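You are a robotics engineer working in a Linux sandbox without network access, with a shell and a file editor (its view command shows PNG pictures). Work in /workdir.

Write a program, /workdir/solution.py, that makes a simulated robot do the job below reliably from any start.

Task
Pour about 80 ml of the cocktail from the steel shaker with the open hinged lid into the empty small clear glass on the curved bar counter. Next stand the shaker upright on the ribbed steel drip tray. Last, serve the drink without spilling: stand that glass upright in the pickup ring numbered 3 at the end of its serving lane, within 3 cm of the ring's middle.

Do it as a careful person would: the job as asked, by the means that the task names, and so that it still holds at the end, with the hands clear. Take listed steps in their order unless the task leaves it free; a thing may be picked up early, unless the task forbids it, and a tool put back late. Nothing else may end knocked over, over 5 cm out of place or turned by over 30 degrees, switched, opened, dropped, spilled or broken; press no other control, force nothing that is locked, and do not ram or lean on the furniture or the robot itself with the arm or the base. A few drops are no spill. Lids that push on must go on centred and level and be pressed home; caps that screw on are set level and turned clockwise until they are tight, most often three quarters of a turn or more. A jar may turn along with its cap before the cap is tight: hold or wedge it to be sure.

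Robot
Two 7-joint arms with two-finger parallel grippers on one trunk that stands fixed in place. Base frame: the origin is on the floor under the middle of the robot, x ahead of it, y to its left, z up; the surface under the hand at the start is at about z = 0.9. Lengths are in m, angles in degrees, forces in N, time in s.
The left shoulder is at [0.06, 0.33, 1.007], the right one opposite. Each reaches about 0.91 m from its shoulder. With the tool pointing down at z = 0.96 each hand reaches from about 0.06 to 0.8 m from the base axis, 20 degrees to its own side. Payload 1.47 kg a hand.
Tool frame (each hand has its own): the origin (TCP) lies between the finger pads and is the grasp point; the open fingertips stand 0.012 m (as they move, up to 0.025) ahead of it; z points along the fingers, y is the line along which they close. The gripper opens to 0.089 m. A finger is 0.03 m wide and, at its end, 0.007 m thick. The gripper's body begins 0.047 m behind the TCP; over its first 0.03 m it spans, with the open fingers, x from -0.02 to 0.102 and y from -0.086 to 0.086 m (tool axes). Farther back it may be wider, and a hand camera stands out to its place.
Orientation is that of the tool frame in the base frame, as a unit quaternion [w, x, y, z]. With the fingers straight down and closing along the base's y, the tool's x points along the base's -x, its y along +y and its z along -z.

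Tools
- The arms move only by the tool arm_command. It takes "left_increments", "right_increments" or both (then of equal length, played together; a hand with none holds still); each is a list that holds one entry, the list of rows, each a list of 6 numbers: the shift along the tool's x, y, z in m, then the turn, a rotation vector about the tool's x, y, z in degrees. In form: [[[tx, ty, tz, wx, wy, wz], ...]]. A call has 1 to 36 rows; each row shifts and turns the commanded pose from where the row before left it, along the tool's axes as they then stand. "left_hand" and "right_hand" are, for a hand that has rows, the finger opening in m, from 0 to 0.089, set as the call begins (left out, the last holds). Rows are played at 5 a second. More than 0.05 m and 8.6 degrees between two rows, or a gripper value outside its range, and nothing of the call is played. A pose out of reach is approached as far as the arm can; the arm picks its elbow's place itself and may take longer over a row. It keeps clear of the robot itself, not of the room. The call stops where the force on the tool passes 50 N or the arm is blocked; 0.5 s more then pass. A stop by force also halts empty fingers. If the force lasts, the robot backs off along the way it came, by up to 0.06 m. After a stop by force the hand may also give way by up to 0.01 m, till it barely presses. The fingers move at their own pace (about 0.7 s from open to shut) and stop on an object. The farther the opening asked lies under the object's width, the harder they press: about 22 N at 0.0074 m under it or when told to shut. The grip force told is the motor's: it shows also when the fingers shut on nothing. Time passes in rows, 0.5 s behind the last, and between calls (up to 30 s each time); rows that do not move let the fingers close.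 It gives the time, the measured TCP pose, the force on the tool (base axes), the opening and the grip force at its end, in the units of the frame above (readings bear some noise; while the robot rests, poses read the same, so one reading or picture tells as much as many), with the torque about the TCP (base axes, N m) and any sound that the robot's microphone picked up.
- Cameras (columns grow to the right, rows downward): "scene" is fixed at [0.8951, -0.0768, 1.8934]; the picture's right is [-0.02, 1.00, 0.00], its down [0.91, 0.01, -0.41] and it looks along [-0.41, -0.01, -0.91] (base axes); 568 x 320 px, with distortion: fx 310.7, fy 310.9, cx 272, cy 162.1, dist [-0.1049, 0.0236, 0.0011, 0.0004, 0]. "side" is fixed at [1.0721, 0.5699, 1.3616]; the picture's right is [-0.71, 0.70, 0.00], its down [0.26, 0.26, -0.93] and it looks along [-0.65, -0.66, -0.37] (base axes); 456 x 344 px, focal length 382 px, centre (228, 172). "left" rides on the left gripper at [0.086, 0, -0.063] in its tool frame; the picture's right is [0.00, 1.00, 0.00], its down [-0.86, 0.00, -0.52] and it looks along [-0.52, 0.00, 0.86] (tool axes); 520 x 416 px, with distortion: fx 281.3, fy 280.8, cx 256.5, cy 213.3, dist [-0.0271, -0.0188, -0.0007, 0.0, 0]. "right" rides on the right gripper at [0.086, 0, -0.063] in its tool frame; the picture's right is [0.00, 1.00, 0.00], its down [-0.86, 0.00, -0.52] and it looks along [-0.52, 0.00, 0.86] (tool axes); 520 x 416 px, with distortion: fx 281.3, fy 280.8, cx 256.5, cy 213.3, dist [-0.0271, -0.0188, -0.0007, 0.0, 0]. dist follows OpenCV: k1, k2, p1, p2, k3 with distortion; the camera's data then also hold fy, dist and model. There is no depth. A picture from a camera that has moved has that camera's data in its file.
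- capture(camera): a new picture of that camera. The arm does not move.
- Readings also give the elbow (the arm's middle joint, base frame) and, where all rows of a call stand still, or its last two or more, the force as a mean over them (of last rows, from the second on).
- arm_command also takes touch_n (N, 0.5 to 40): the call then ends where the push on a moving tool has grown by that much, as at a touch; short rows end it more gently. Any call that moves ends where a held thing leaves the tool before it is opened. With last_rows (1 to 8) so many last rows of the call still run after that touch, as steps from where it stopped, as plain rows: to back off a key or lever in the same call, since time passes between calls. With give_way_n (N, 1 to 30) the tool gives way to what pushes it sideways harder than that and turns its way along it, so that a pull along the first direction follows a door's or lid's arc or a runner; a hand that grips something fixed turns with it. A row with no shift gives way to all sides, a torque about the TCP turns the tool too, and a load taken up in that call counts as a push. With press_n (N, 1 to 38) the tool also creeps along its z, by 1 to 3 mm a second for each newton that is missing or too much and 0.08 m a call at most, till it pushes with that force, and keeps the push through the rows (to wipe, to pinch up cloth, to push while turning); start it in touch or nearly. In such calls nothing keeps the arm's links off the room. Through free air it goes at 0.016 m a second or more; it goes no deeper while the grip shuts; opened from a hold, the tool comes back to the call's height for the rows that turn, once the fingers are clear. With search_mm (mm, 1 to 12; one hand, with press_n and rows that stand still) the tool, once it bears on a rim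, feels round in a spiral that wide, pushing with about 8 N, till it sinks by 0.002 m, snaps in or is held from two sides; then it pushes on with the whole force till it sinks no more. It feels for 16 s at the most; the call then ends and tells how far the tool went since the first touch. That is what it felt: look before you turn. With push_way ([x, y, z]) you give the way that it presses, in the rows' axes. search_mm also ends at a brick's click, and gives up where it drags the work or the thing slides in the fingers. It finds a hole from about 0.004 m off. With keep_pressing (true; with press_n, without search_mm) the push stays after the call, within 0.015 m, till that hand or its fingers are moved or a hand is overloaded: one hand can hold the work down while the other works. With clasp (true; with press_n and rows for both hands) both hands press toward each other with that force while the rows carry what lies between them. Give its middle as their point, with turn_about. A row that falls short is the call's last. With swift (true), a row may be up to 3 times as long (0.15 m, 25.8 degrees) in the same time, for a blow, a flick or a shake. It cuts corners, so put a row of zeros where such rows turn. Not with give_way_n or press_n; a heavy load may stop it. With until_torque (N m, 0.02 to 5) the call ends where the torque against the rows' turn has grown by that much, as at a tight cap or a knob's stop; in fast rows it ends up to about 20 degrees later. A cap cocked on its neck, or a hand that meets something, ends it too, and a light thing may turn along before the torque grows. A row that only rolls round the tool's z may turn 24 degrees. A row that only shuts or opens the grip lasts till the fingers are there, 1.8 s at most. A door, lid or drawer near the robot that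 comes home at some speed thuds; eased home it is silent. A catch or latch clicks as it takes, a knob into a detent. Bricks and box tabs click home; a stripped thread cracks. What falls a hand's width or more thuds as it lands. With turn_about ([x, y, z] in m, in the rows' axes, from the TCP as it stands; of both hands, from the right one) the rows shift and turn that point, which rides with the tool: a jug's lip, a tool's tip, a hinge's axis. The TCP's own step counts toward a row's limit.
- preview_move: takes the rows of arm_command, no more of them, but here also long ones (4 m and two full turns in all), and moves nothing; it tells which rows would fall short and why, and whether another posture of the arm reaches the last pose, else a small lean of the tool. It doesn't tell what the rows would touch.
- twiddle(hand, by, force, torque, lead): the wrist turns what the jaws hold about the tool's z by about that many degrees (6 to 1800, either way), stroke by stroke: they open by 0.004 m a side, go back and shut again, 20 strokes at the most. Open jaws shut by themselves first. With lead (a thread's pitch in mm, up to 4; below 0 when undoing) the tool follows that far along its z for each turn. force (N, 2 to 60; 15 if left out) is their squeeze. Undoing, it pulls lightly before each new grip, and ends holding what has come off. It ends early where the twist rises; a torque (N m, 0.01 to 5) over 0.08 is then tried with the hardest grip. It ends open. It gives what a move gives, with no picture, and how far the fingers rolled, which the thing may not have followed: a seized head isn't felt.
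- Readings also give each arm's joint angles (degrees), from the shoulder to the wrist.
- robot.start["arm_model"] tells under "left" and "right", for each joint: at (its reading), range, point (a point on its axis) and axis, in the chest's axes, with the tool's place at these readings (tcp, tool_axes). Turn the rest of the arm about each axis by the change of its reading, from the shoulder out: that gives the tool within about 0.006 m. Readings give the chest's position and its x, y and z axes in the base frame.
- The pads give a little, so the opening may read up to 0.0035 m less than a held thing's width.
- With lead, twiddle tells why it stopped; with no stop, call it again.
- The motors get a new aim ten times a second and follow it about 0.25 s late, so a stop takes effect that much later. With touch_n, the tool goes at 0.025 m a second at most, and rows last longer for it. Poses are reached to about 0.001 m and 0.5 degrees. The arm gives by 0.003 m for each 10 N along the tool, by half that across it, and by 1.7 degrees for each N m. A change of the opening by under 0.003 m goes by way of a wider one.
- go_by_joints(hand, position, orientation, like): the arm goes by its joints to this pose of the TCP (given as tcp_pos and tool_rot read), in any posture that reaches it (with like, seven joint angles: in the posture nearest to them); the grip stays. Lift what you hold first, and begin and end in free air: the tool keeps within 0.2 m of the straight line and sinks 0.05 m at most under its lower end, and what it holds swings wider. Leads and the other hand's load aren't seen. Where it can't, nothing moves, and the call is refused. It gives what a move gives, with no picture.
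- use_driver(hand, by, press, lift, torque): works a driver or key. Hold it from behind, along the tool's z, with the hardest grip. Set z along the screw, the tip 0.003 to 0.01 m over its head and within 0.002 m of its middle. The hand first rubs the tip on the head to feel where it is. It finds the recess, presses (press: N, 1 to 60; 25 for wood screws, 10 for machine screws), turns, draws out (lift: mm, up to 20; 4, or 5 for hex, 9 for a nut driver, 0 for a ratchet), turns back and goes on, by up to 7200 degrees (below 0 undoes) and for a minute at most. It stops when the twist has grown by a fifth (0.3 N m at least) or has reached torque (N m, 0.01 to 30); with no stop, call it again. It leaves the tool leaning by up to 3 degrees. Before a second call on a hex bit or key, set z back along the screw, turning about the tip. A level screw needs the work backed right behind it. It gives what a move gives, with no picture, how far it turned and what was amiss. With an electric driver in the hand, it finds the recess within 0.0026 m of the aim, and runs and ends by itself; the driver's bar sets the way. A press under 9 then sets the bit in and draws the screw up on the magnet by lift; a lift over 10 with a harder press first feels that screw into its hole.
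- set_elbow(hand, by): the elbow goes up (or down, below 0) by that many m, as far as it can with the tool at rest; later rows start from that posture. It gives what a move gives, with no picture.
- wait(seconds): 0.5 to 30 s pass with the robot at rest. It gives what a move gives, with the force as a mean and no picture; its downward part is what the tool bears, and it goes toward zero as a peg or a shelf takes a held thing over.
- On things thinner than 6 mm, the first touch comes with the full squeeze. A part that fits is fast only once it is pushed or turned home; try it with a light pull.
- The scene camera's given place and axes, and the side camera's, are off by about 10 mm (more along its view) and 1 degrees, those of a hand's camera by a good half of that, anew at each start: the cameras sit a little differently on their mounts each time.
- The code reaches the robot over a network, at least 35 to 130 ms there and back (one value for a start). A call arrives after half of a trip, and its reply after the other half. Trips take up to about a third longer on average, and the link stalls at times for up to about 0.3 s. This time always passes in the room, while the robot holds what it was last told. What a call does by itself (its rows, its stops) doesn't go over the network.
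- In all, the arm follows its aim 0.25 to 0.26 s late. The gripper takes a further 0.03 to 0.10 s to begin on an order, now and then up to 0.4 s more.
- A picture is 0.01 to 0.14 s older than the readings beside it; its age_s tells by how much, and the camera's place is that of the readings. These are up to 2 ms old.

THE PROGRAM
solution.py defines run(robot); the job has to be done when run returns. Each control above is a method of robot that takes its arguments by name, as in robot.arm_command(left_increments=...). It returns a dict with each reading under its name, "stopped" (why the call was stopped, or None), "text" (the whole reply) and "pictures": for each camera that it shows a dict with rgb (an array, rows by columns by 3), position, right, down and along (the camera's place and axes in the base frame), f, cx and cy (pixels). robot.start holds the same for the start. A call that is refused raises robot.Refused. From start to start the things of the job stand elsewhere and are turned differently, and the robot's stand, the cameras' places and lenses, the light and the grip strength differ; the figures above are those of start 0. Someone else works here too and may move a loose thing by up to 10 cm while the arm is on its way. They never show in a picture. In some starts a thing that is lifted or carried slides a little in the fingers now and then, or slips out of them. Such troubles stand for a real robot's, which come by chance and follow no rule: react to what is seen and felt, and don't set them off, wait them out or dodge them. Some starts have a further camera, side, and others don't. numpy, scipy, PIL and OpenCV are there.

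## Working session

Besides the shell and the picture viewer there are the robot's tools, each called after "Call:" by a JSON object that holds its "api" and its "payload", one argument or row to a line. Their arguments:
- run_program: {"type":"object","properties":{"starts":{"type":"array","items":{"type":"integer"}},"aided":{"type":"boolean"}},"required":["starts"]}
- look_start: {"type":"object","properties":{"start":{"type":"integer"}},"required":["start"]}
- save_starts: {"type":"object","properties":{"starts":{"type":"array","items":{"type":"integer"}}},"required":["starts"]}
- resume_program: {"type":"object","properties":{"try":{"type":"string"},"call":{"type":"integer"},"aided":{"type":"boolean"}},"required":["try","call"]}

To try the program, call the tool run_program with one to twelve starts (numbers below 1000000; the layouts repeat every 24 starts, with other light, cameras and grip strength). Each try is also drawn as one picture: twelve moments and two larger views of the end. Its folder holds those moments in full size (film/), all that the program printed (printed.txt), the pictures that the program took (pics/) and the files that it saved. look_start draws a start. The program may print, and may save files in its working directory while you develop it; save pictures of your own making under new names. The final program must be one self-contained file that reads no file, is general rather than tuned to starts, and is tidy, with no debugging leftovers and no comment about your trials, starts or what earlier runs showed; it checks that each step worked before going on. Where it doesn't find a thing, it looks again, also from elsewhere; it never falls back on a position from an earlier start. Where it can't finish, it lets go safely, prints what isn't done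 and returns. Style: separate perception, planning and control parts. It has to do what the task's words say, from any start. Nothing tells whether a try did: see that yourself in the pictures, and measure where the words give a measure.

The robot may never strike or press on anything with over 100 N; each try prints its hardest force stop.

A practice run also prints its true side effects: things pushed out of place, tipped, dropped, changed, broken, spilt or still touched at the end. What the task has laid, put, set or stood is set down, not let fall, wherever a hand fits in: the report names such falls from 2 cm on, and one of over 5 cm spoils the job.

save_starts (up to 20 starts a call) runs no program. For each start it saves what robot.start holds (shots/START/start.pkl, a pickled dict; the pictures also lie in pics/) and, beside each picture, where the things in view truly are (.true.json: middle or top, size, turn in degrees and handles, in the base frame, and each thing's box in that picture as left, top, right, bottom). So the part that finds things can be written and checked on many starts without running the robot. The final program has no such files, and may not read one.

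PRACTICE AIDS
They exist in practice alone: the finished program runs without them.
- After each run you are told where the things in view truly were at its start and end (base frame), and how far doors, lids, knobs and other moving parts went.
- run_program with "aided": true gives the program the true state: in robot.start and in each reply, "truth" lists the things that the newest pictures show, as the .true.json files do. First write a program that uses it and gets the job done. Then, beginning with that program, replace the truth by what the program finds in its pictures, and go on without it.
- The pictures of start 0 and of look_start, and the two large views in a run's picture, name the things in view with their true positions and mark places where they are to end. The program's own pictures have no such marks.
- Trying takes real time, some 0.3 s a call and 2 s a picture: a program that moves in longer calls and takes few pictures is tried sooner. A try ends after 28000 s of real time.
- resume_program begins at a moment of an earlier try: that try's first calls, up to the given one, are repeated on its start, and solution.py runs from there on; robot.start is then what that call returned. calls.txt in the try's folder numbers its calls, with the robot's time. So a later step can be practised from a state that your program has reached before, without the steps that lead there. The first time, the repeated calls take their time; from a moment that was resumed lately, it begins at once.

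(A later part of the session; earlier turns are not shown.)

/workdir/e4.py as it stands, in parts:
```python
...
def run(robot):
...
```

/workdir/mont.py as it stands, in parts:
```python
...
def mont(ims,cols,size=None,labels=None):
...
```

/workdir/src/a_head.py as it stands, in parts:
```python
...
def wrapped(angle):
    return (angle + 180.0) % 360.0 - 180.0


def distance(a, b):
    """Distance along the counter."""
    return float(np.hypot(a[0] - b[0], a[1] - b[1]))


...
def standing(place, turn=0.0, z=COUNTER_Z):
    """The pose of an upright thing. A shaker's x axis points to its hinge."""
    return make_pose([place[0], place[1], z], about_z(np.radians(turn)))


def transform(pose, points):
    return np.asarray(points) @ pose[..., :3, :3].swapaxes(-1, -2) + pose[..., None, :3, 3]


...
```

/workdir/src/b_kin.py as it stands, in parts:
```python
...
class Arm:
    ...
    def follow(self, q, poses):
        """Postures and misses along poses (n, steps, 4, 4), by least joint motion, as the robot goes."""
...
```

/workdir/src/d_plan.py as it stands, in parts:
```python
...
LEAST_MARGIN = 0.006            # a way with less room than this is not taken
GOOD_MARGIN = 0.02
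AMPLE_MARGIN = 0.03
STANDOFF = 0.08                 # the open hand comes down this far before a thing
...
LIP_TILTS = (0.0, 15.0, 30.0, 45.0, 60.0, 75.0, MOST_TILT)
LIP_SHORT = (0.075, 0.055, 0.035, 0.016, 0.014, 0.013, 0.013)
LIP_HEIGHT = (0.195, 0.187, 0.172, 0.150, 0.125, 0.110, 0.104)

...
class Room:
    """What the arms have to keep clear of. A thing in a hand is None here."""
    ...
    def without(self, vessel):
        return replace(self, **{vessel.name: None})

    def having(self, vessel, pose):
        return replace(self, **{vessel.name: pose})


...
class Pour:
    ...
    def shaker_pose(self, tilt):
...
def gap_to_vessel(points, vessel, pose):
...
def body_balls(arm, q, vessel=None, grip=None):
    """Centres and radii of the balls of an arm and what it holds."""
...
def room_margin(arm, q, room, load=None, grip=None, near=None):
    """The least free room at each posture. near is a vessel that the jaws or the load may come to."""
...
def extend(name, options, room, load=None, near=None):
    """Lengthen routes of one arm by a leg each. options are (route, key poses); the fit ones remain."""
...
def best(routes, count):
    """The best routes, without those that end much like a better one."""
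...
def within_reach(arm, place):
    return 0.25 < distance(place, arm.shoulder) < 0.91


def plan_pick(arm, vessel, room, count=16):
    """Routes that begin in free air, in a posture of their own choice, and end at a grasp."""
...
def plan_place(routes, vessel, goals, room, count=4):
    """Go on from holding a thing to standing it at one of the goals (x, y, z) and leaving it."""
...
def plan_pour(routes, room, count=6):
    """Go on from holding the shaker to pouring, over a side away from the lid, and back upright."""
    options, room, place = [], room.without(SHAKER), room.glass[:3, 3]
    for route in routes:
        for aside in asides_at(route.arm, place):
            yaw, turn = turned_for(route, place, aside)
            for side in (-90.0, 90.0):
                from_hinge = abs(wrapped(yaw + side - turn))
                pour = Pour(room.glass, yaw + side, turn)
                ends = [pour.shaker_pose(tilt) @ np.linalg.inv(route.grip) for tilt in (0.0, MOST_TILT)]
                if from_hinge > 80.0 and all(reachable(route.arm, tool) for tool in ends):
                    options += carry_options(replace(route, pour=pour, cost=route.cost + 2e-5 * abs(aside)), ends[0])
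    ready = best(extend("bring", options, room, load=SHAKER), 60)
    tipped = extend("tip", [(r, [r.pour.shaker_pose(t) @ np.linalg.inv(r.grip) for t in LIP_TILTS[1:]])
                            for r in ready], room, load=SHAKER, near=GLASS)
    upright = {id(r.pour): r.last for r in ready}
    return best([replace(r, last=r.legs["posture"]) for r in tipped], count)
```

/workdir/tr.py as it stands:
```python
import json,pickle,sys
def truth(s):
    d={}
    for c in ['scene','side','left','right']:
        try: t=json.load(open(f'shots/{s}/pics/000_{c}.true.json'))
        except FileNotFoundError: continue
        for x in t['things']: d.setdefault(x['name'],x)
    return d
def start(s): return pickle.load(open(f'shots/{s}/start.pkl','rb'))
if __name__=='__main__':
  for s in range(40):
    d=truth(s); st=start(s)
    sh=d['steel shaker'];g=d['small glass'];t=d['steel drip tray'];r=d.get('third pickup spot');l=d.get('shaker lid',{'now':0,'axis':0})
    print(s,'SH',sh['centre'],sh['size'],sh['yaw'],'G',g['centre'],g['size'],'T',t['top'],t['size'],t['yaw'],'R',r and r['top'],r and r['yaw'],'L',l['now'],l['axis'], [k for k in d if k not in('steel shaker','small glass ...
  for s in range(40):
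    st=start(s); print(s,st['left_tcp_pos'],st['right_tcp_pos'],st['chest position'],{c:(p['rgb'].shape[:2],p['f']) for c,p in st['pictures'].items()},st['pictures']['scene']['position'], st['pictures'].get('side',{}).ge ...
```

```bash
cd /workdir && cat ctl.py e4.py && python tr.py | head -24 && ls runs/*
```

```text
import pickle
np.set_printoptions(precision=4,suppress=True,linewidth=200)
def quat(R): return [float(v) for v in Rot.from_matrix(R).as_quat()[[3,0,1,2]]]
class Bot:
    def __init__(s,robot):
        s.r=robot;s.last=robot.start;s.log=[]
        s.truth={t['name']:t for t in s.tl(robot.start)}
    def tl(s,r):
        t=r.get('truth',[]);return t['things'] if isinstance(t,dict) else t
    def take(s,r,tag=''):
        if 'left_tcp_pos' in r: s.last=r
        for t in s.tl(r): s.truth[t['name']]=t
        s.log.append((tag,r));return r
    def pose(s,h):
        q=s.last[h+'_tool_rot'];return np.array(s.last[h+'_tcp_pos']),Rot.from_quat([q[1],q[2],q[3],q[0]]).as_matrix()
    def q(s,h): return np.array(s.last[h+'_joint angles'])
    def rows(s,h,poses):
        P,R=s.pose(h);rows=[]
        for p,r in poses:
            rows.append([float(v) for v in np.r_[R.T@(p-P),np.degrees(Rot.from_matrix(R.T@r).as_rotvec())]]);P,R=p,r
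        return rows
    def line(s,h,p,r,step=.03,turn=6):
        P,R=s.pose(h);p=np.array(p,float);w=Rot.from_matrix(R.T@r).as_rotvec()
        n=max(1,int(np.ceil(max(np.linalg.norm(p-P)/step,np.degrees(np.linalg.norm(w))/turn))))
        return [(P+(p-P)*k/n,R@Rot.from_rotvec(w*k/n).as_matrix()) for k in range(1,n+1)]
    def play(s,h,poses,grip=None,tag='',**kw):
        for i in range(0,len(poses),36):
            a={h+'_increments':[s.rows(h,poses[i:i+36])],**kw}
            if grip is not None: a[h+'_hand']=grip
            r=s.take(s.r.arm_command(**a),tag)
            if r['stopped']: break
        s.say(h,tag);return r
    def move(s,h,p,r,step=.03,turn=6,**kw): return s.play(h,s.line(h,p,r,step,turn),**kw)
    def grip(s,h,w,n=4): 
        r=s.take(s.r.arm_command(**{h+'_increments':[[[0.]*6]*n],h+'_hand':w}));s.say(h,'grip');return r
    def joints(s,h,p,r,like=None):
        kw={} if like is None else {'like':[float(v) for v in like]}
        x=s.take(s.r.go_by_joints(hand=h,position=[float(v) for v in p],orientation=quat(r),**kw));print('like',np.round(like) if like is not None else None);s.say(h,'joints');return x
    def wait(s,t): return s.take(s.r.wait(seconds=t))
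    def cap(s,c,tag=''):
        r=s.r.capture(camera=c);r['state']={k:v for k,v in s.last.items() if k!='pictures'};return s.take(r,tag)
    def say(s,h,tag=''):
        r=s.last;f=fk(h,np.radians(s.q(h)))
        print(f"{r['time_s']:.1f}",tag,h[0],r[h+'_tcp_pos'],'q',s.q(h).round().astype(int),'Ez %.3f Wz %.3f'%(f['E'][2],f['W'][2]),'F',r[h+'_contact_force'],'M',r[h+'_moment'],'g',r[h+'_grip_width'],r[h+'_grip_force'],r['stopped'] or '',list(r.get('pictures',{})))
    def save(s): pickle.dump(s.log,open('log.pkl','wb'))
def pick(h,P,R,q7):
    Q=ik(h,np.array(P,float),R,np.radians([float(q7)]))
    return np.degrees(Q[np.argmin(np.abs(Q[:,[0,2,4]]).sum(1))])
def jpath(h,q0,q1,step=.035,turn=6.5):
    t=np.linspace(0,1,201)[:,None];f=fk(h,q0+(q1-q0)*t)
    d=np.maximum(np.linalg.norm(np.diff(f['P'],axis=0),axis=1)/step,np.degrees(Rot.from_matrix(f['R'][:-1].swapaxes(1,2)@f['R'][1:]).magnitude())/turn)
    d=np.maximum(d,np.degrees(np.abs(q1-q0).max())/200/8)
    c=np.r_[0,np.cumsum(d)];n=max(1,int(np.ceil(c[-1])));t=np.interp(np.arange(1,n+1)*c[-1]/n,c,t[:,0])[:,None]
    f=fk(h,q0+(q1-q0)*t);return list(zip(f['P'],f['R']))
def goto(b,h,P,R,q7=0,**kw):
    path=jpath(h,np.radians(b.q(h)),np.radians(pick(h,P,R,q7)))
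    print('pred',np.degrees(follow(h,np.radians(b.q(h)),path)[-1]).round())
    return b.play(h,path,**kw)
def u(a): a=np.radians(a);return np.array([np.cos(a),np.sin(a),0])
def az(v): return np.degrees(np.arctan2(v[1],v[0]))
Z=np.array([0,0,1.])
def run(robot):
    b=Bot(robot);h='left'
    S=np.array(b.truth['steel shaker']['centre']);S[2]=.9
    G=np.array(b.truth['small glass']['centre']);G[2]=.9
    y=0;R=tool(y,15);P=S-.08*u(y)+.33*Z
    goto(b,h,P,R)
    if hasattr(robot,'set_elbow'):
      for by in (-.04,-.04,.2):
        b.take(robot.set_elbow(hand=h,by=by));b.say(h,'elbow %.2f'%by)
      for q7 in (30,60,20,-20,0):
        b.joints(h,P,R,pick(h,P,R,q7))
    r=b.wait(20);print('empty',r['left_mean force'])
    b.move(h,S-.08*u(y)+.1*Z,R);b.cap(h)
    P=S-.006*u(y)+.1*Z
    b.move(h,P,R,step=.012,touch_n=4);b.cap(h)
    b.grip(h,0.);b.cap(h)
    b.move(h,P+.05*Z,R,step=.008);b.cap(h)
    print(b.truth['steel shaker'])
    r=b.wait(30);print('full',r['left_mean force'])
    goto(b,'right',G+[-.12,-.16,.16],tool(45,25))
    y2=-5;R0=tool(y2,15);n=u(y2-90);k=np.cross(Z,n)
    off=-.006*u(y2)-.065*Z-.042*n
    def pose(t):
        Q=Rot.from_rotvec(k*np.radians(t)).as_matrix()
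        lip=G+n*np.interp(t,[0,45,75],[-.07,-.015,-.012])+Z*np.interp(t,[0,45,60,75],[.215,.145,.122,.107])
        return lip+Q@off,Q@R0
    b.move(h,*pose(0),step=.012,turn=3)
    b.play(h,[pose(t) for t in range(3,61,3)])
    r=b.wait(20);print(60,r['left_mean force']);b.cap(h);b.cap('right')
    t0=60
    for t1 in (66,70,72,74,76,78,80):
        b.play(h,[pose(t) for t in np.arange(t0+.5,t1+.1,.5)]);t0=t1
        if t1 in(74,78): b.cap('right')
        r=b.wait(10);f1=r['left_mean force'];r=b.wait(20);print(t1,f1,r['left_mean force'],b.truth['steel shaker'],b.truth['shaker lid']['now'])
    b.cap(h);b.cap('right');b.cap('side')
    b.play(h,[pose(t) for t in np.linspace(t0,0,30)[1:]])
    r=b.wait(30);print('after',r['left_mean force']);b.cap(h);b.cap('right')
    b.save()
0 SH [0.503, 0.182, 0.983] [0.086, 0.084, 0.165] 95.0 G [0.669, -0.293, 0.943] [0.078, 0.076, 0.085] T [0.51, -0.231, 0.91] [0.144, 0.172] -90.0 R [0.792, 0.124, 0.9] 174.0 L 115.2 [0.09, -1.0, 0.0] []
1 SH [0.521, 0.205, 0.983] [0.086, 0.084, 0.165] 160.0 G [0.842, 0.098, 0.943] [0.078, 0.076, 0.085] T [0.51, -0.126, 0.91] [0.144, 0.172] -90.0 R [0.792, -0.026, 0.9] 174.0 L 115.2 [0.94, -0.34, 0.0] []
2 SH [0.508, 0.352, 0.983] [0.086, 0.084, 0.165] 120.0 G [0.674, 0.263, 0.943] [0.078, 0.076, 0.085] T [0.51, -0.068, 0.91] [0.144, 0.172] -90.0 R [0.792, 0.124, 0.9] 174.0 L 115.2 [0.5, -0.86, 0.0] []
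3 SH [0.666, 0.153, 0.983] [0.086, 0.084, 0.165] -108.0 G [0.538, -0.083, 0.943] [0.078, 0.076, 0.085] T [0.42, -0.26, 0.91] [0.144, 0.172] -90.0 R [0.792, 0.024, 0.9] 174.0 L 0 0 []
4 SH [0.697, 0.004, 0.983] [0.086, 0.084, 0.165] -123.0 G [0.851, -0.048, 0.943] [0.078, 0.076, 0.085] T [0.51, -0.334, 0.91] [0.144, 0.172] -90.0 R [0.792, 0.024, 0.9] 174.0 L 115.2 [0.55, 0.84, 0.0] []
5 SH [0.466, 0.031, 0.983] [0.086, 0.084, 0.165] 81.0 G [0.632, 0.001, 0.943] [0.078, 0.076, 0.085] T [0.359, -0.21, 0.91] [0.144, 0.172] -90.0 R [0.792, 0.074, 0.9] 174.0 L 115.2 [-0.15, -0.99, 0.0] []
6 SH [0.774, 0.449, 0.983] [0.086, 0.084, 0.165] 124.0 G [0.914, 0.221, 0.943] [0.078, 0.076, 0.085] T [0.504, 0.14, 0.91] [0.144, 0.172] -90.0 R [0.742, 0.424, 0.9] 174.0 L 0 0 []
7 SH [0.799, -0.088, 0.983] [0.086, 0.084, 0.165] 143.0 G [0.924, -0.221, 0.943] [0.078, 0.076, 0.085] T [0.56, -0.344, 0.91] [0.144, 0.172] -90.0 R [0.842, 0.024, 0.9] 174.0 L 0 0 []
8 SH [0.935, 0.169, 0.983] [0.086, 0.084, 0.165] 121.0 G [0.91, -0.15, 0.943] [0.078, 0.076, 0.085] T [0.708, -0.06, 0.91] [0.144, 0.172] -90.0 R [0.842, 0.224, 0.9] 174.0 L 0 0 []
9 SH [0.663, 0.123, 0.983] [0.086, 0.084, 0.165] -22.0 G [0.823, -0.122, 0.943] [0.078, 0.076, 0.085] T [0.51, -0.076, 0.91] [0.144, 0.172] -90.0 R [0.792, 0.074, 0.9] 174.0 L 115.2 [-0.93, 0.37, 0.0] []
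10 SH [0.817, 0.234, 0.983] [0.086, 0.084, 0.165] -158.0 G [0.849, -0.217, 0.943] [0.078, 0.076, 0.085] T [0.608, -0.21, 0.91] [0.144, 0.172] -90.0 R [0.792, 0.074, 0.9] 174.0 L 0 0 []
11 SH [0.573, 0.159, 0.983] [0.086, 0.084, 0.165] 118.0 G [0.745, -0.33, 0.943] [0.078, 0.076, 0.085] T [0.51, -0.176, 0.91] [0.144, 0.172] -90.0 R [0.792, 0.074, 0.9] 174.0 L 115.2 [0.46, -0.89, 0.0] []
12 SH [0.793, -0.012, 0.983] [0.086, 0.084, 0.165] 22.0 G [0.775, -0.267, 0.943] [0.078, 0.076, 0.085] T [0.612, -0.21, 0.91] [0.144, 0.172] -90.0 R [0.792, 0.074, 0.9] 174.0 L 0 0 []
13 SH [0.427, 0.145, 0.983] [0.086, 0.084, 0.165] -110.0 G [0.734, 0.068, 0.943] [0.078, 0.076, 0.085] T [0.51, -0.209, 0.91] [0.144, 0.172] -90.0 R [0.792, 0.274, 0.9] 174.0 L 115.2 [0.33, 0.94, 0.0] []
14 SH [0.405, -0.044, 0.983] [0.086, 0.084, 0.165] 83.0 G [0.777, 0.001, 0.943] [0.078, 0.076, 0.085] T [0.51, -0.291, 0.91] [0.144, 0.172] -90.0 R [0.792, 0.124, 0.9] 174.0 L 115.2 [-0.12, -0.99, 0.0] []
15 SH [0.537, 0.175, 0.983] [0.086, 0.084, 0.165] 0.0 G [0.728, -0.081, 0.943] [0.078, 0.076, 0.085] T [0.51, -0.274, 0.91] [0.144, 0.172] -90.0 R [0.792, 0.124, 0.9] 174.0 L 115.2 [-1.0, 0.0, 0.0] []
16 SH [0.618, 0.337, 0.983] [0.086, 0.084, 0.165] -59.0 G [0.833, 0.161, 0.943] [0.078, 0.076, 0.085] T [0.46, -0.105, 0.91] [0.144, 0.172] -90.0 R [0.742, 0.324, 0.9] 174.0 L 115.2 [-0.52, 0.86, 0.0] []
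17 SH [0.532, 0.064, 0.983] [0.086, 0.084, 0.165] 142.0 G [0.583, -0.365, 0.943] [0.078, 0.076, 0.085] T [0.377, -0.21, 0.91] [0.144, 0.172] -90.0 R [0.792, 0.074, 0.9] 174.0 L 115.2 [0.79, -0.61, 0.0] []
18 SH [0.485, -0.02, 0.983] [0.086, 0.084, 0.165] -62.0 G [0.889, -0.244, 0.943] [0.078, 0.076, 0.085] T [0.51, -0.299, 0.91] [0.144, 0.172] -90.0 R [0.792, 0.074, 0.9] 174.0 L 115.2 [-0.48, 0.88, 0.0] []
19 SH [0.415, 0.298, 0.983] [0.086, 0.084, 0.165] -177.0 G [0.708, -0.092, 0.943] [0.078, 0.076, 0.085] T [0.454, -0.16, 0.91] [0.144, 0.172] -90.0 R [0.792, 0.124, 0.9] 174.0 L 116.6 [1.0, 0.06, 0.0] []
20 SH [0.722, -0.085, 0.983] [0.086, 0.084, 0.165] 156.0 G [0.74, -0.275, 0.943] [0.078, 0.076, 0.085] T [0.51, -0.285, 0.91] [0.144, 0.172] -90.0 R [0.792, 0.124, 0.9] 174.0 L 115.2 [0.91, -0.41, 0.0] []
21 SH [0.641, 0.167, 0.983] [0.086, 0.084, 0.165] 136.0 G [0.884, -0.15, 0.943] [0.078, 0.076, 0.085] T [0.51, -0.282, 0.91] [0.144, 0.172] -90.0 R [0.792, 0.074, 0.9] 174.0 L 115.2 [0.72, -0.69, 0.0] []
22 SH [0.559, 0.106, 0.983] [0.086, 0.084, 0.165] -94.0 G [0.907, -0.173, 0.943] [0.078, 0.076, 0.085] T [0.691, -0.31, 0.91] [0.144, 0.172] -90.0 R [0.792, -0.026, 0.9] 174.0 L 115.2 [0.07, 1.0, 0.0] []
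23 SH [0.701, 0.093, 0.983] [0.086, 0.084, 0.165] -171.0 G [0.493, -0.011, 0.943] [0.078, 0.076, 0.085] T [0.473, -0.16, 0.91] [0.144, 0.172] -90.0 R [0.792, 0.124, 0.9] 174.0 L 115.2 [0.99, 0.15, 0.0] []
runs/003_start14:
calls.txt
film
film.png
log.pkl
pics
printed.txt
solution.py

runs/004_start8:
calls.txt
film
film.png
pics
printed.txt
solution.py

runs/005_start8:
calls.txt
film
film.png
log.pkl
pics
printed.txt
solution.py

runs/006_start10:
film
film.png
pics
printed.txt
solution.py

runs/007_start10:
calls.txt
film
film.png
log.pkl
pics
printed.txt
solution.py

runs/008_start16:
calls.txt
film
film.png
log.pkl
pics
printed.txt
solution.pyTraceback (most recent call last):
  File "/workdir/tr.py", line 16, in <module>
    st=start(s); print(s,st['left_tcp_pos'],st['right_tcp_pos'],st['chest position'],{c:(p['rgb'].shape[:2],p['f']) for c,p in st['pictures'].items()},st['pictures']['scene']['position'], st['pictures'].get('side',{}).get('position'))
                 ~~~~~^^^^^^^^^^^^^^^^^^^^^^^^^^^^^^^^^^^^^^^^^^^^^^^^^^^^^^^^^^^^^^^^^^^^^^^^^^^^^^^^^^^^^^^^^^^^^^^^^^^^^^^^^^^^^^^^^^^^^^^^^^^^^^^^^^^^^^^^^^^^^^^^^^^^^^^^^^^^^^^^^^^^^^^^^^^^^^^^^^^^^^^^^^^^^^^^^^^^^^^^^^^^^^^^^^^^
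BrokenPipeError: [Errno 32] Broken pipe
```

View /workdir/runs/008_start16/film.png

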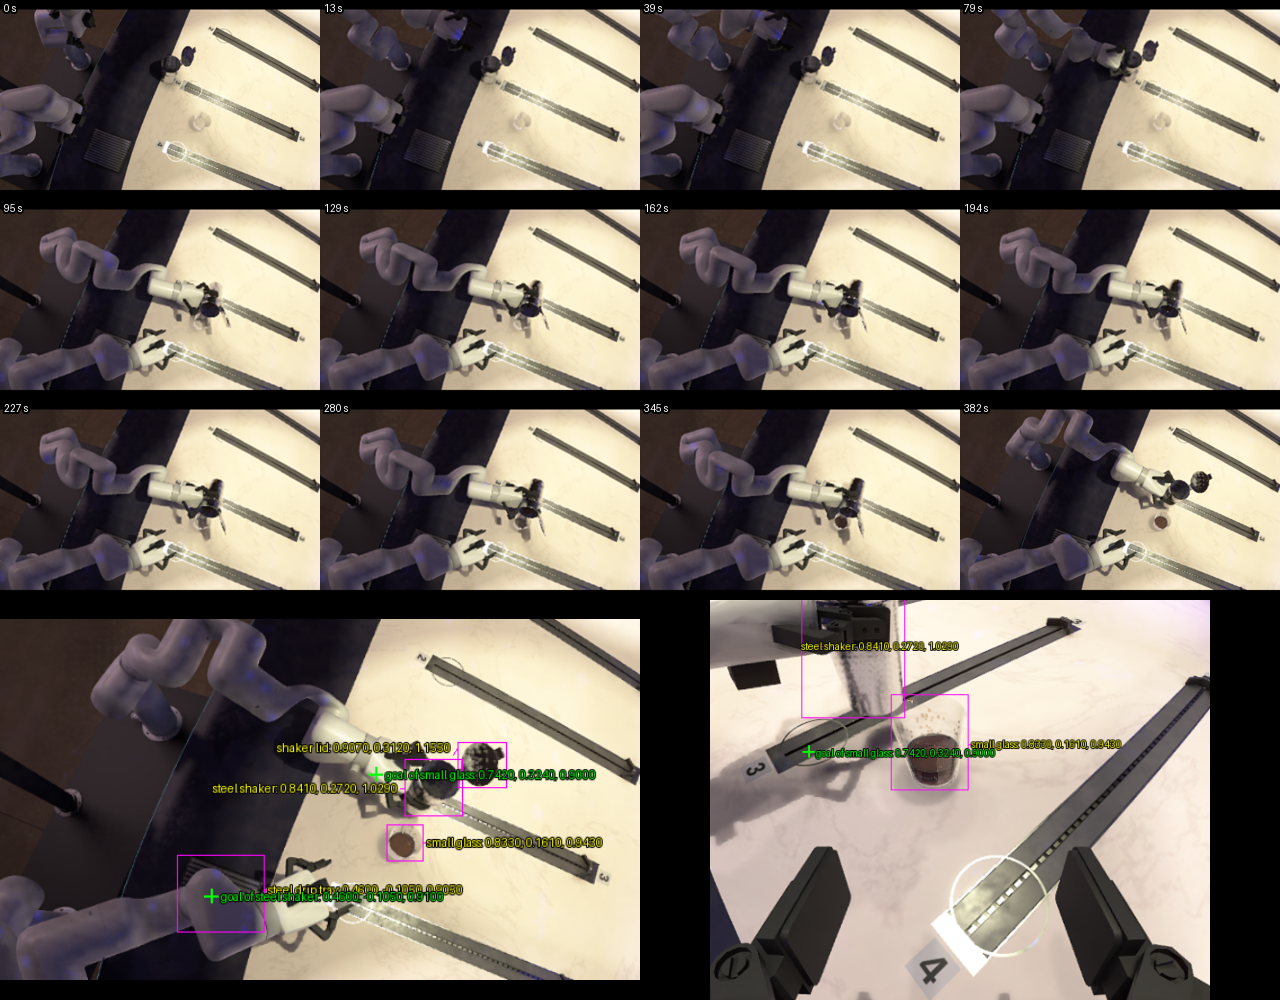

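```bash
cd /workdir && python - <<'PYEOF'
s=open('src/d_plan.py').read()
i=s.index('    ready = best(extend("bring"')
s=s[:i]+'''    ready = best(extend("bring", options, room, load=SHAKER), 60)
    there_and_back = LIP_TILTS[1:] + LIP_TILTS[-2::-1]
    tipping = [(r, [r.pour.shaker_pose(tilt) @ np.linalg.inv(r.grip) for tilt in there_and_back]) for r in ready]
    return best(extend("tip", tipping, room, load=SHAKER, near=GLASS), count)


def tray_goals(tray):
    """Where the shaker may stand on the tray, the middle first."""
    offsets = [(0, 0), (0.025, 0.015), (0.025, -0.015), (-0.025, 0.015), (-0.025, -0.015)]
    return transform(tray, [(x, y, 0.0) for x, y in offsets])


def free_spots(room, rings, vessel, near):
    """Places on the counter at which a vessel may stand for a while, the nearest first."""
    neighbour = room.glass if vessel is SHAKER else room.shaker
    spots = [np.array([x, y, COUNTER_Z]) for x in np.arange(0.56, 0.81, 0.06) for y in np.arange(-0.24, 0.37, 0.06)]
    spots = [spot for spot in spots
             if np.any(np.abs(transform(np.linalg.inv(room.tray), [spot])[0, :2]) > np.array(TRAY_SIZE) / 2 + 0.08)
             and all(distance(spot, ring) > 0.09 for ring in rings) and distance(spot, neighbour[:3, 3]) > 0.16]
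    return sorted(spots, key=lambda spot: distance(spot, near))


@dataclass(frozen=True)
class Step:
    """Pick a vessel up, pour from it if so told, and stand it at one of the goals."""
    vessel: Vessel
    route: Route
    goals: np.ndarray
    pours: bool = False

    def outcome(self, room):
        return room.having(self.vessel, self.route.legs["lower"][0] @ self.route.grip)


def continue_step(routes, vessel, goals, room, pours):
    """Go on from a grasp to the end of the step."""
    if pours:
        routes = plan_pour(routes, room)
    found = plan_place(routes, vessel, goals[:1], room)
    if len(goals) > 1 and not (found and found[0].margin > GOOD_MARGIN):
        found = plan_place(routes, vessel, goals, room)
    return found


class Planner:
    """Chooses arms and steps. Where one step can't do it, a vessel is first stood elsewhere."""

    def __init__(self, rings, ring):
        self.rings, self.ring, self.picks = rings, ring, {}

    def step(self, room, vessel, goals, pours=False):
        routes = []
        for arm in ARMS.values():
            if within_reach(arm, goals[0]) and (not pours or within_reach(arm, room.glass[:3, 3])):
                key = (arm.name, vessel.name, room.shaker.tobytes(), room.glass.tobytes())
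                if key not in self.picks:
                    self.picks[key] = plan_pick(arm, vessel, room)
                routes += continue_step(self.picks[key], vessel, goals, room, pours)
        return [Step(vessel, max(routes, key=lambda r: r.merit), goals, pours)] if routes else []

    def with_detour(self, room, direct, detours):
        """The direct steps if they are roomy, else the best of a few with a detour before them."""
        def chains():
            yield direct(room)
            for vessel, near in detours:
                for spot in free_spots(room, self.rings, vessel, near)[:10]:
                    first = self.step(room, vessel, spot[None])
                    rest = first and direct(first[0].outcome(room))
                    yield rest and first + rest

        def margin(chain):
            return min(step.route.margin for step in chain) - 0.004 * len(chain)

        found = []
        for chain in filter(None, chains()):
            found.append(chain)
            if min(step.route.margin for step in chain) > ENOUGH_MARGIN or len(found) == 4:
                break
        return max(found, key=margin, default=[])

    def pouring(self, room):
        def direct(room):
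            if distance(room.glass[:3, 3], self.ring) < 0.06:
                return []
            return self.step(room, SHAKER, tray_goals(room.tray), pours=True)
        return self.with_detour(room, direct, [(GLASS, (0.68, 0.04)), (SHAKER, (0.62, 0.25))])

    def stowing(self, room):
        return self.with_detour(room, lambda room: self.step(room, SHAKER, tray_goals(room.tray)),
                                [(SHAKER, (0.62, 0.0))])

    def serving(self, room):
        return self.with_detour(room, lambda room: self.step(room, GLASS, self.ring[None]), [(GLASS, (0.68, 0.04))])
'''
s=s.replace("GOOD_MARGIN = 0.02\n","ENOUGH_MARGIN = 0.014\nGOOD_MARGIN = 0.02\n")
open('src/d_plan.py','w').write(s)
PYEOF
cat > lib.py <<'PYEOF'
import glob,sys,time,pickle
for _f in sorted(glob.glob('/workdir/src/*.py')): exec(compile(open(_f).read(),_f,'exec'))
np.set_printoptions(precision=4,suppress=True,linewidth=200)
from tr import truth,start
def true_room(s):
    d=truth(s);sh=d['steel shaker'];r=np.array(d['third pickup spot']['top'])
    room=Room(standing(sh['centre'],sh['yaw']+90),standing(d['small glass']['centre']),standing(d['steel drip tray']['top'],0,.911))
    return room,[r+np.array([0,.3*k,0]) for k in(-1,0,1,2)],r
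PYEOF
cat > p1.py <<'PYEOF'
from lib import *
def show(ch): return ' | '.join('%s %s m%.3f -> %s'%(s.vessel.name,s.route.arm.name,s.route.margin,(s.route.legs['lower'][0]@s.route.grip)[:2,3].round(2))+(' hinge %d'%abs(wrapped(s.route.pour.toward-s.route.pour.turn)) if s.pours else '') for s in ch)
if __name__=='__main__':
  for s in map(int,sys.argv[1:]):
    room,rings,ring=true_room(s);t=time.time();P=Planner(rings,ring)
    ch=P.pouring(room)
    for st in ch: room=st.outcome(room)
    sv=P.serving(room) if ch else []
    print(s,'%.0fs'%(time.time()-t),show(ch),'||',show(sv),flush=True)
PYEOF
export OMP_NUM_THREADS=1; (timeout 550 python p1.py 0 1 2 3 4 5 6 7 8 9 10 11 > /tmp/a.txt 2>&1 & timeout 550 python p1.py 12 13 14 15 16 17 18 19 20 21 22 23 > /tmp/b.txt 2>&1; wait); cat /tmp/a.txt /tmp/b.txt
```

```text
0 52s shaker right m0.009 -> [ 0.51 -0.23] hinge 158 || 
1 41s shaker left m0.009 -> [ 0.51 -0.13] hinge 134 || glass left m0.044 -> [ 0.79 -0.03]
2 46s shaker right m0.009 -> [ 0.51 -0.07] hinge 140 || glass left m0.040 -> [0.79 0.12]
3 49s shaker left m0.009 -> [ 0.42 -0.26] hinge 88 || glass left m0.044 -> [0.79 0.02]
4 41s shaker left m0.009 -> [ 0.51 -0.33] hinge 95 || glass right m0.031 -> [0.79 0.02]
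5 44s shaker left m0.009 -> [ 0.36 -0.21] hinge 157 || glass left m0.044 -> [0.79 0.07]
6 22s shaker left m0.009 -> [0.5  0.14] hinge 154 || glass left m0.039 -> [0.74 0.42]
7 30s shaker right m0.009 -> [ 0.56 -0.34] hinge 148 || glass right m0.020 -> [0.84 0.02]
8 13s glass right m0.033 -> [0.74 0.12] | shaker left m0.009 -> [ 0.71 -0.06] hinge 143 || glass left m0.037 -> [0.84 0.22]
9 38s shaker left m0.009 -> [ 0.51 -0.08] hinge 176 || glass right m0.027 -> [0.79 0.07]
10 24s glass right m0.044 -> [0.62 0.06] | shaker left m0.009 -> [ 0.61 -0.21] hinge 150 || glass left m0.041 -> [0.79 0.07]
11 44s shaker right m0.009 -> [ 0.51 -0.18] hinge 145 || glass right m0.020 -> [ 0.74 -0.06] | glass left m0.044 -> [0.79 0.07]
12 41s shaker right m0.009 -> [ 0.61 -0.21] hinge 178 || 
13 47s shaker right m0.009 -> [ 0.51 -0.21] hinge 162 || glass left m0.044 -> [0.79 0.27]
14 50s shaker left m0.009 -> [ 0.51 -0.29] hinge 170 || glass left m0.044 -> [0.79 0.12]
15 52s shaker right m0.009 -> [ 0.51 -0.27] hinge 133 || glass left m0.044 -> [0.79 0.12]
16 33s shaker left m0.009 -> [ 0.46 -0.1 ] hinge 138 || glass left m0.044 -> [0.74 0.32]
17 38s shaker left m0.009 -> [ 0.38 -0.21] hinge 170 || glass left m0.023 -> [0.79 0.07]
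18 46s shaker right m0.009 -> [ 0.51 -0.3 ] hinge 105 || 
19 39s shaker right m0.009 -> [ 0.45 -0.16] hinge 140 || glass left m0.044 -> [0.79 0.12]
20 36s shaker right m0.009 -> [ 0.51 -0.28] hinge 147 || glass right m0.030 -> [0.79 0.12]
21 31s shaker right m0.008 -> [ 0.51 -0.28] hinge 144 || glass right m0.010 -> [0.79 0.07]
22 33s shaker right m0.009 -> [ 0.69 -0.31] hinge 135 || glass right m0.026 -> [ 0.79 -0.03]
23 35s shaker right m0.009 -> [ 0.47 -0.16] hinge 143 || glass left m0.033 -> [0.79 0.12]
```

```bash
cd /workdir && cat > p2.py <<'PYEOF'
from lib import *
room,rings,ring=true_room(16)
t=time.time()
R=plan_pick(ARMS['left'],SHAKER,room);print(time.time()-t,[round(r.margin,3) for r in R])
t=time.time()
R2=plan_pour(R,room);print(time.time()-t,[round(r.margin,3) for r in R2])
t=time.time()
R3=plan_place(R2,SHAKER,tray_goals(room.tray)[:1],room);print(time.time()-t,[round(r.margin,3) for r in R3])
r=R2[0];arm=r.arm
q,_=arm.follow(r.last[None],np.array([[r.pour.shaker_pose(t)@np.linalg.inv(r.grip) for t in range(0,89,4)]]))
q=q[0]
print(room_margin(arm,q,room.without(SHAKER),SHAKER,r.grip,GLASS))
c,rad=body_balls(arm,q,SHAKER,r.grip)
g=gap_to_vessel(c,GLASS,room.glass)-rad
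print(g[:,:len(BALL_RADII)].min(1),g[:,:len(BALL_RADII)].argmin(1));print(g[:,len(BALL_RADII):].min(1))
print((c[...,2]-.9-rad).min(1))
import cProfile,pstats
cProfile.run('plan_pour(R,room)','/tmp/p');pstats.Stats('/tmp/p').sort_stats('tottime').print_stats(10)
PYEOF
OMP_NUM_THREADS=1 python p2.py
```

```text
0.6106631755828857 [np.float64(0.031), np.float64(0.031), np.float64(0.031), np.float64(0.031), np.float64(0.031), np.float64(0.031), np.float64(0.03), np.float64(0.03), np.float64(0.031), np.float64(0.031), np.float64(0.031), np.float64(0.031), np.float64(0.031), np.float64(0.031), np.float64(0.031), np.float64(0.031)]
1.6717333793640137 [np.float64(0.009), np.float64(0.009), np.float64(0.009), np.float64(0.009), np.float64(0.009), np.float64(0.009)]
0.4906344413757324 [np.float64(0.009), np.float64(0.009), np.float64(0.009), np.float64(0.009)]
[0.0457 0.0431 0.0409 0.0386 0.0357 0.0319 0.0283 0.025  0.0212 0.0171 0.0134 0.01   0.0094 0.0107 0.013  0.0153 0.0178 0.02   0.0221 0.024  0.0259 0.0276 0.029 ]
[0.0377 0.0351 0.0329 0.0306 0.0277 0.0239 0.0203 0.017  0.0132 0.0091 0.0054 0.002  0.0014 0.0027 0.005  0.0073 0.0098 0.012  0.0141 0.016  0.0179 0.0196 0.021 ] [28 28 28 26 26 26 26 26 26 26 26 26 26 26 26 26 26 26 26 26 26 26 26]
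[0.0409 0.0428 0.0445 0.046  0.0473 0.0481 0.0463 0.0444 0.0418 0.0386 0.0352 0.0317 0.0299 0.0286 0.027  0.0252 0.0237 0.0215 0.0192 0.0174 0.017  0.0164 0.0156]
[0.01   0.0112 0.013  0.0156 0.0184 0.0204 0.0231 0.0263 0.0291 0.0315 0.0344 0.0377 0.0408 0.0441 0.0476 0.0499 0.0479 0.0459 0.0437 0.0419 0.0417 0.0414 0.0409]
Mon Dec 21 17:03:40 2026    /tmp/p

         383922 function calls in 2.024 seconds

   Ordered by: internal time
   List reduced from 181 to 10 due to restriction <10>

   ncalls  tottime  percall  cumtime  percall filename:lineno(function)
        4    0.200    0.050    0.200    0.050 /workdir/src/d_plan.py:67(gap_to_cylinder)
      316    0.144    0.000    0.355    0.001 /workdir/src/b_kin.py:67(links)
      180    0.125    0.001    0.305    0.002 /workdir/src/b_kin.py:114(postures)
     1040    0.097    0.000    0.403    0.000 /workdir/src/d_plan.py:58(shaker_pose)
     2844    0.088    0.000    0.232    0.000 /workdir/src/a_head.py:88(about_z)
        2    0.088    0.044    0.444    0.222 /workdir/src/b_kin.py:94(follow)
        2    0.073    0.037    0.123    0.061 /workdir/src/b_kin.py:88(balls)
     8430    0.067    0.000    0.067    0.000 {method 'reduce' of 'numpy.ufunc' objects}
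```

```bash
cd /workdir && python - <<'PYEOF'
s=open('src/d_plan.py').read()
s=s.replace("LIP_SHORT = (0.075, 0.055, 0.035, 0.016, 0.014, 0.013, 0.013)","LIP_SHORT = (0.100, 0.082, 0.062, 0.038, 0.019, 0.013, 0.013)")
s=s.replace("LIP_HEIGHT = (0.195, 0.187, 0.172, 0.150, 0.125, 0.110, 0.104)","LIP_HEIGHT = (0.197, 0.190, 0.178, 0.159, 0.135, 0.112, 0.105)")
i=s.index('    def pouring(self, room):')
s=s[:i]+'''    def serve_at_once(self, room):
        return self.step(room, GLASS, self.ring[None])

    def pour_at_once(self, room):
        if distance(room.glass[:3, 3], self.ring) < 0.06:
            return []
        pour = self.step(room, SHAKER, tray_goals(room.tray), pours=True)
        serve = pour and self.serve_at_once(pour[0].outcome(room))
        return serve and pour + serve

    def pouring(self, room):
        return self.with_detour(room, self.pour_at_once, [(GLASS, (0.68, 0.04)), (SHAKER, (0.62, 0.25))])

    def stowing(self, room):
        return self.with_detour(room, lambda room: self.step(room, SHAKER, tray_goals(room.tray)),
                                [(SHAKER, (0.62, 0.0))])

    def serving(self, room):
        return self.with_detour(room, self.serve_at_once, [(GLASS, (0.68, 0.04))])
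'''
open('src/d_plan.py','w').write(s)
s=open('p1.py').read()
s=s.replace("""    for st in ch: room=st.outcome(room)
    sv=P.serving(room) if ch else []
""","").replace(",'||',show(sv)","")
open('p1.py','w').write(s)
PYEOF
export OMP_NUM_THREADS=1; (timeout 550 python p1.py 0 1 2 3 4 5 6 7 8 9 10 11 > /tmp/a.txt 2>&1 & timeout 550 python p1.py 12 13 14 15 16 17 18 19 20 21 22 23 > /tmp/b.txt 2>&1; wait); cat /tmp/a.txt /tmp/b.txt
```

```text
0 17s glass right m0.033 -> [0.68 0.06] | shaker right m0.020 -> [ 0.51 -0.23] hinge 158 | glass left m0.044 -> [0.79 0.12]
1 7s shaker left m0.020 -> [ 0.51 -0.13] hinge 124 | glass left m0.044 -> [ 0.79 -0.03]
2 6s shaker right m0.020 -> [ 0.51 -0.07] hinge 156 | glass left m0.040 -> [0.79 0.12]
3 12s shaker left m0.015 -> [ 0.42 -0.26] hinge 88 | glass left m0.044 -> [0.79 0.02]
4 10s shaker left m0.018 -> [ 0.51 -0.33] hinge 95 | glass right m0.031 -> [0.79 0.02]
5 10s shaker left m0.020 -> [ 0.36 -0.21] hinge 157 | glass left m0.044 -> [0.79 0.07]
6 4s shaker left m0.020 -> [0.5  0.14] hinge 154 | glass left m0.039 -> [0.74 0.42]
7 5s shaker right m0.020 -> [ 0.56 -0.34] hinge 148 | glass right m0.020 -> [0.84 0.02]
8 6s glass right m0.033 -> [0.68 0.12] | shaker left m0.015 -> [ 0.71 -0.06] hinge 149 | glass left m0.044 -> [0.84 0.22]
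9 6s shaker left m0.020 -> [ 0.51 -0.08] hinge 176 | glass right m0.027 -> [0.79 0.07]
10 7s glass right m0.044 -> [0.68 0.06] | shaker left m0.020 -> [ 0.61 -0.21] hinge 150 | glass left m0.044 -> [0.79 0.07]
11 14s glass right m0.042 -> [0.68 0.  ] | shaker left m0.020 -> [ 0.51 -0.18] hinge 166 | glass left m0.044 -> [0.79 0.07]
12 15s glass right m0.033 -> [0.62 0.06] | shaker right m0.020 -> [ 0.61 -0.21] hinge 172 | glass left m0.041 -> [0.79 0.07]
13 9s shaker right m0.020 -> [ 0.51 -0.21] hinge 162 | glass left m0.044 -> [0.79 0.27]
14 7s shaker left m0.020 -> [ 0.51 -0.29] hinge 170 | glass left m0.044 -> [0.79 0.12]
15 8s shaker right m0.020 -> [ 0.51 -0.27] hinge 133 | glass left m0.044 -> [0.79 0.12]
16 4s shaker left m0.020 -> [ 0.46 -0.1 ] hinge 102 | glass left m0.044 -> [0.74 0.32]
17 9s shaker left m0.020 -> [ 0.38 -0.21] hinge 164 | glass left m0.023 -> [0.79 0.07]
18 3s shaker right m0.020 -> [ 0.51 -0.3 ] hinge 122 | glass right m0.031 -> [0.79 0.07]
19 9s shaker left m0.020 -> [ 0.45 -0.16] hinge 111 | glass left m0.044 -> [0.79 0.12]
20 4s shaker right m0.020 -> [ 0.51 -0.28] hinge 165 | glass right m0.030 -> [0.79 0.12]
21 11s glass right m0.044 -> [ 0.68 -0.  ] | shaker left m0.020 -> [ 0.51 -0.28] hinge 157 | glass left m0.044 -> [0.79 0.07]
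22 3s shaker right m0.020 -> [ 0.69 -0.31] hinge 123 | glass right m0.026 -> [ 0.79 -0.03]
23 9s shaker left m0.020 -> [ 0.47 -0.16] hinge 150 | glass left m0.033 -> [0.79 0.12]
```

```bash
cd /workdir
cat > k7.py <<'PYEOF'
from lib import *
for s in range(0,40,3):
    st=start(s);o=[]
    for h in('left','right'):
        q=st[h+'_tool_rot'];R=Rotation.from_quat([*q[1:],q[0]]).as_matrix();p=st['pictures'][h]
        o.append(((p['position']-np.array(st[h+'_tcp_pos']))@R).round(4));o.append((np.array(p['along'])@R).round(3))
    print(s,*o,p['rgb'].shape,p['f'],p['cx'],p['cy'],p.get('dist'),st['left_tcp_pos'],np.round(st['left_joint angles']))
L=pickle.load(open('runs/008_start16/log.pkl','rb'))
print(L[-2][1]['truth']);print(L[-3][1]['text'])
PYEOF
python k7.py; python - <<'PYEOF'
import sys;sys.path.insert(0,'/workdir')
import os;os.chdir('/workdir')
from tr import *;from mont import *;from cam import *
ims=[gam(start(s)['pictures'][c]['rgb'],.6) for s in (3,8,14) for c in ('scene','side','left','right')]
cv2.imwrite('v/a.png',mont(ims,4,(440,340)))
PYEOF
```

```text
0 [ 0.0858  0.0007 -0.0639] [-0.517  0.001  0.856] [ 0.0864  0.0006 -0.0632] [-0.517  0.001  0.856] (416, 520, 3) 281.3 256.5 213.3 [-0.0271 -0.0188 -0.0007  0.      0.    ] [0.3093, 0.0839, 1.2748] [  43.  -10.    2.   75.    0.  115. -136.]
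3 [ 0.0867 -0.0007 -0.0637] [-0.517  0.001  0.856] [ 0.0859 -0.0005 -0.0631] [-0.517  0.001  0.856] (416, 520, 3) 281.3 256.5 213.3 [-0.0271 -0.0188 -0.0007  0.      0.    ] [0.2973, 0.1198, 1.3084] [  38.  -11.    3.   68.    1.  123. -139.]
6 [ 0.0873  0.0004 -0.0637] [-0.517 -0.     0.856] [ 0.0864 -0.0002 -0.0633] [-0.517 -0.     0.856] (416, 520, 3) 281.3 256.5 213.3 [-0.0271 -0.0188 -0.0007  0.      0.    ] [0.1904, 0.5932, 1.2416] [-74. -25.   6.  94.   3. 111. 113.]
9 [ 0.0863 -0.0008 -0.0638] [-0.516  0.     0.856] [ 0.086  -0.0005 -0.0632] [-0.517 -0.     0.856] (416, 520, 3) 281.3 256.5 213.3 [-0.0271 -0.0188 -0.0007  0.      0.    ] [0.3653, 0.1411, 1.219] [  56.  -17.  -18.   91.   -5.  105. -143.]
12 [ 0.0854  0.0004 -0.0634] [-0.517  0.001  0.856] [ 0.0862  0.0004 -0.0632] [-0.517  0.001  0.856] (416, 520, 3) 281.3 256.5 213.3 [-0.0271 -0.0188 -0.0007  0.      0.    ] [0.3971, 0.5462, 1.1962] [-58. -11.  21.  89.   4. 100. 144.]
15 [ 0.0873  0.001  -0.0631] [-0.518 -0.001  0.856] [ 0.0866  0.     -0.0634] [-0.517 -0.001  0.856] (416, 520, 3) 281.3 256.5 213.3 [-0.0271 -0.0188 -0.0007  0.      0.    ] [0.3726, 0.1196, 1.1961] [  53.  -15.  -15.   94.   -4.  101. -142.]
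18 [ 0.087   0.0002 -0.0637] [-0.518 -0.001  0.855] [ 0.0866 -0.0002 -0.0635] [-0.518 -0.001  0.855] (416, 520, 3) 281.3 256.5 213.3 [-0.0271 -0.0188 -0.0007  0.      0.    ] [0.3862, 0.0649, 1.196] [  32.   -6.    6.   85.    1.  101. -142.]
21 [ 0.0867  0.0002 -0.0637] [-0.517  0.001  0.856] [ 0.0865 -0.0001 -0.0635] [-0.517  0.001  0.856] (416, 520, 3) 281.3 256.5 213.3 [-0.0271 -0.0188 -0.0007  0.      0.    ] [0.3739, 0.1165, 1.2299] [  43.  -11.   -7.   84.   -1.  107. -144.]
24 [ 0.0862 -0.0008 -0.0636] [-0.519 -0.     0.855] [ 0.0856 -0.0003 -0.0631] [-0.519 -0.001  0.855] (416, 520, 3) 281.3 256.5 213.3 [-0.0271 -0.0188 -0.0007  0.      0.    ] [0.3744, 0.1146, 1.1961] [  54.  -14.  -15.   93.   -4.  101. -142.]
27 [ 0.0869  0.0006 -0.0638] [-0.518  0.     0.856] [ 0.0868 -0.0002 -0.0633] [-0.518 -0.     0.855] (416, 520, 3) 281.3 256.5 213.3 [-0.0271 -0.0188 -0.0007  0.      0.    ] [0.3775, 0.1039, 1.2298] [  33.   -9.    2.   82.    0.  107. -145.]
30 [ 0.0856  0.0002 -0.064 ] [-0.518  0.     0.856] [ 0.0861  0.0005 -0.0634] [-0.518  0.     0.856] (416, 520, 3) 281.3 256.5 213.3 [-0.0271 -0.0188 -0.0007  0.      0.    ] [0.1904, 0.5932, 1.2585] [-65. -23.   1.  89.   0. 114. 116.]
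33 [ 0.0865  0.0007 -0.0638] [-0.518 -0.001  0.855] [ 0.0866  0.     -0.0631] [-0.518 -0.001  0.856] (416, 520, 3) 281.3 256.5 213.3 [-0.0271 -0.0188 -0.0007  0.      0.    ] [0.293, 0.1298, 1.2702] [  47.  -19.   -4.   84.   -2.  115. -138.]
36 [ 0.0857  0.0008 -0.0636] [-0.518 -0.002  0.856] [ 0.0867  0.0005 -0.0634] [-0.518 -0.002  0.856] (416, 520, 3) 281.3 256.5 213.3 [-0.0271 -0.0188 -0.0007  0.      0.    ] [0.5271, 0.0697, 1.1957] [  14.   24.   27.   48.  -11.  110. -145.]
39 [ 0.0858 -0.0006 -0.0636] [-0.516 -0.     0.856] [ 0.0857  0.0002 -0.0632] [-0.517 -0.     0.856] (416, 520, 3) 281.3 256.5 213.3 [-0.0271 -0.0188 -0.0007  0.      0.    ] [0.3779, 0.1031, 1.2344] [  35.   -8.    0.   81.    0.  107. -145.]
[{'name': 'steel shaker', 'centre': [0.841, 0.272, 1.029], 'size': [0.086, 0.084, 0.165], 'yaw': -56.0, 'tilt': 4, 'foot_top_z': [0.943, 1.115]}, {'name': 'small glass', 'centre': [0.833, 0.161, 0.943], 'size': [0.078, 0.076, 0.085], 'yaw': -155.0, 'tilt': 0, 'foot_top_z': [0.9, 0.985]}, {'name': 'steel drip tray', 'top': [0.46, -0.105, 0.91], 'size': [0.144, 0.172], 'yaw': -90.0}, {'name': 'third pickup spot', 'top': [0.742, 0.324, 0.9], 'size': [0.12, 0.12], 'yaw': 174.0}, {'name': 'shaker lid', 'centre': [0.907, 0.312, 1.155], 'handles': [[0.927, 0.324, 1.2]], 'moves': 'turns', 'axis': [-0.55, 0.83, 0.03], 'pivot': [0.886, 0.3, 1.112], 'now': 113.7, 'shut_open': [0.0, 120.0]}, {'name': 'steel drip tray', 'centre': [0.46, -0.105, 0.905], 'size': [0.16, 0.19, 0.011], 'yaw': -90.0, 'tilt': 0, 'foot_top_z': [0.9, 0.911]}]
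time_s: 382.0
left_tcp_pos: [0.8363, 0.2731, 1.0504]
left_tool_rot: [0.025, 0.793, -0.036, 0.607]
left_contact_force: [-0.1, 0.6, -3.0]
left_mean force: [0.04, 0.08, -2.79]
left_moment: [-0.04, 0.02, 0.01]
left_grip_width: 0.0782
left_grip_force: 24.4
left_joint angles: [8.4, 36.2, -8.4, 95.9, -9.9, -27.4, 12.5]
left_elbow: [0.2741, 0.3063, 1.2135]
right_tcp_pos: [0.7125, 0.0035, 1.0605]
right_tool_rot: [-0.206, 0.779, 0.321, 0.497]
right_contact_force: [0.0, 0.5, 0.8]
right_mean force: [0.03, -0.04, -0.01]
right_moment: [0.03, 0.02, -0.02]
right_grip_width: 0.0889
right_grip_force: 0.2
right_joint angles: [-7.6, 28.5, 45.6, 95.8, 70.1, 0.9, -92.5]
right_elbow: [0.2391, -0.3165, 1.2457]
chest position: [0.0, -0.0001, 1.007]
chest axes: [[1.0, 0.0, -0.0001], [0.0, 1.0, 0.0], [0.0001, 0.0, 1.0]]
```

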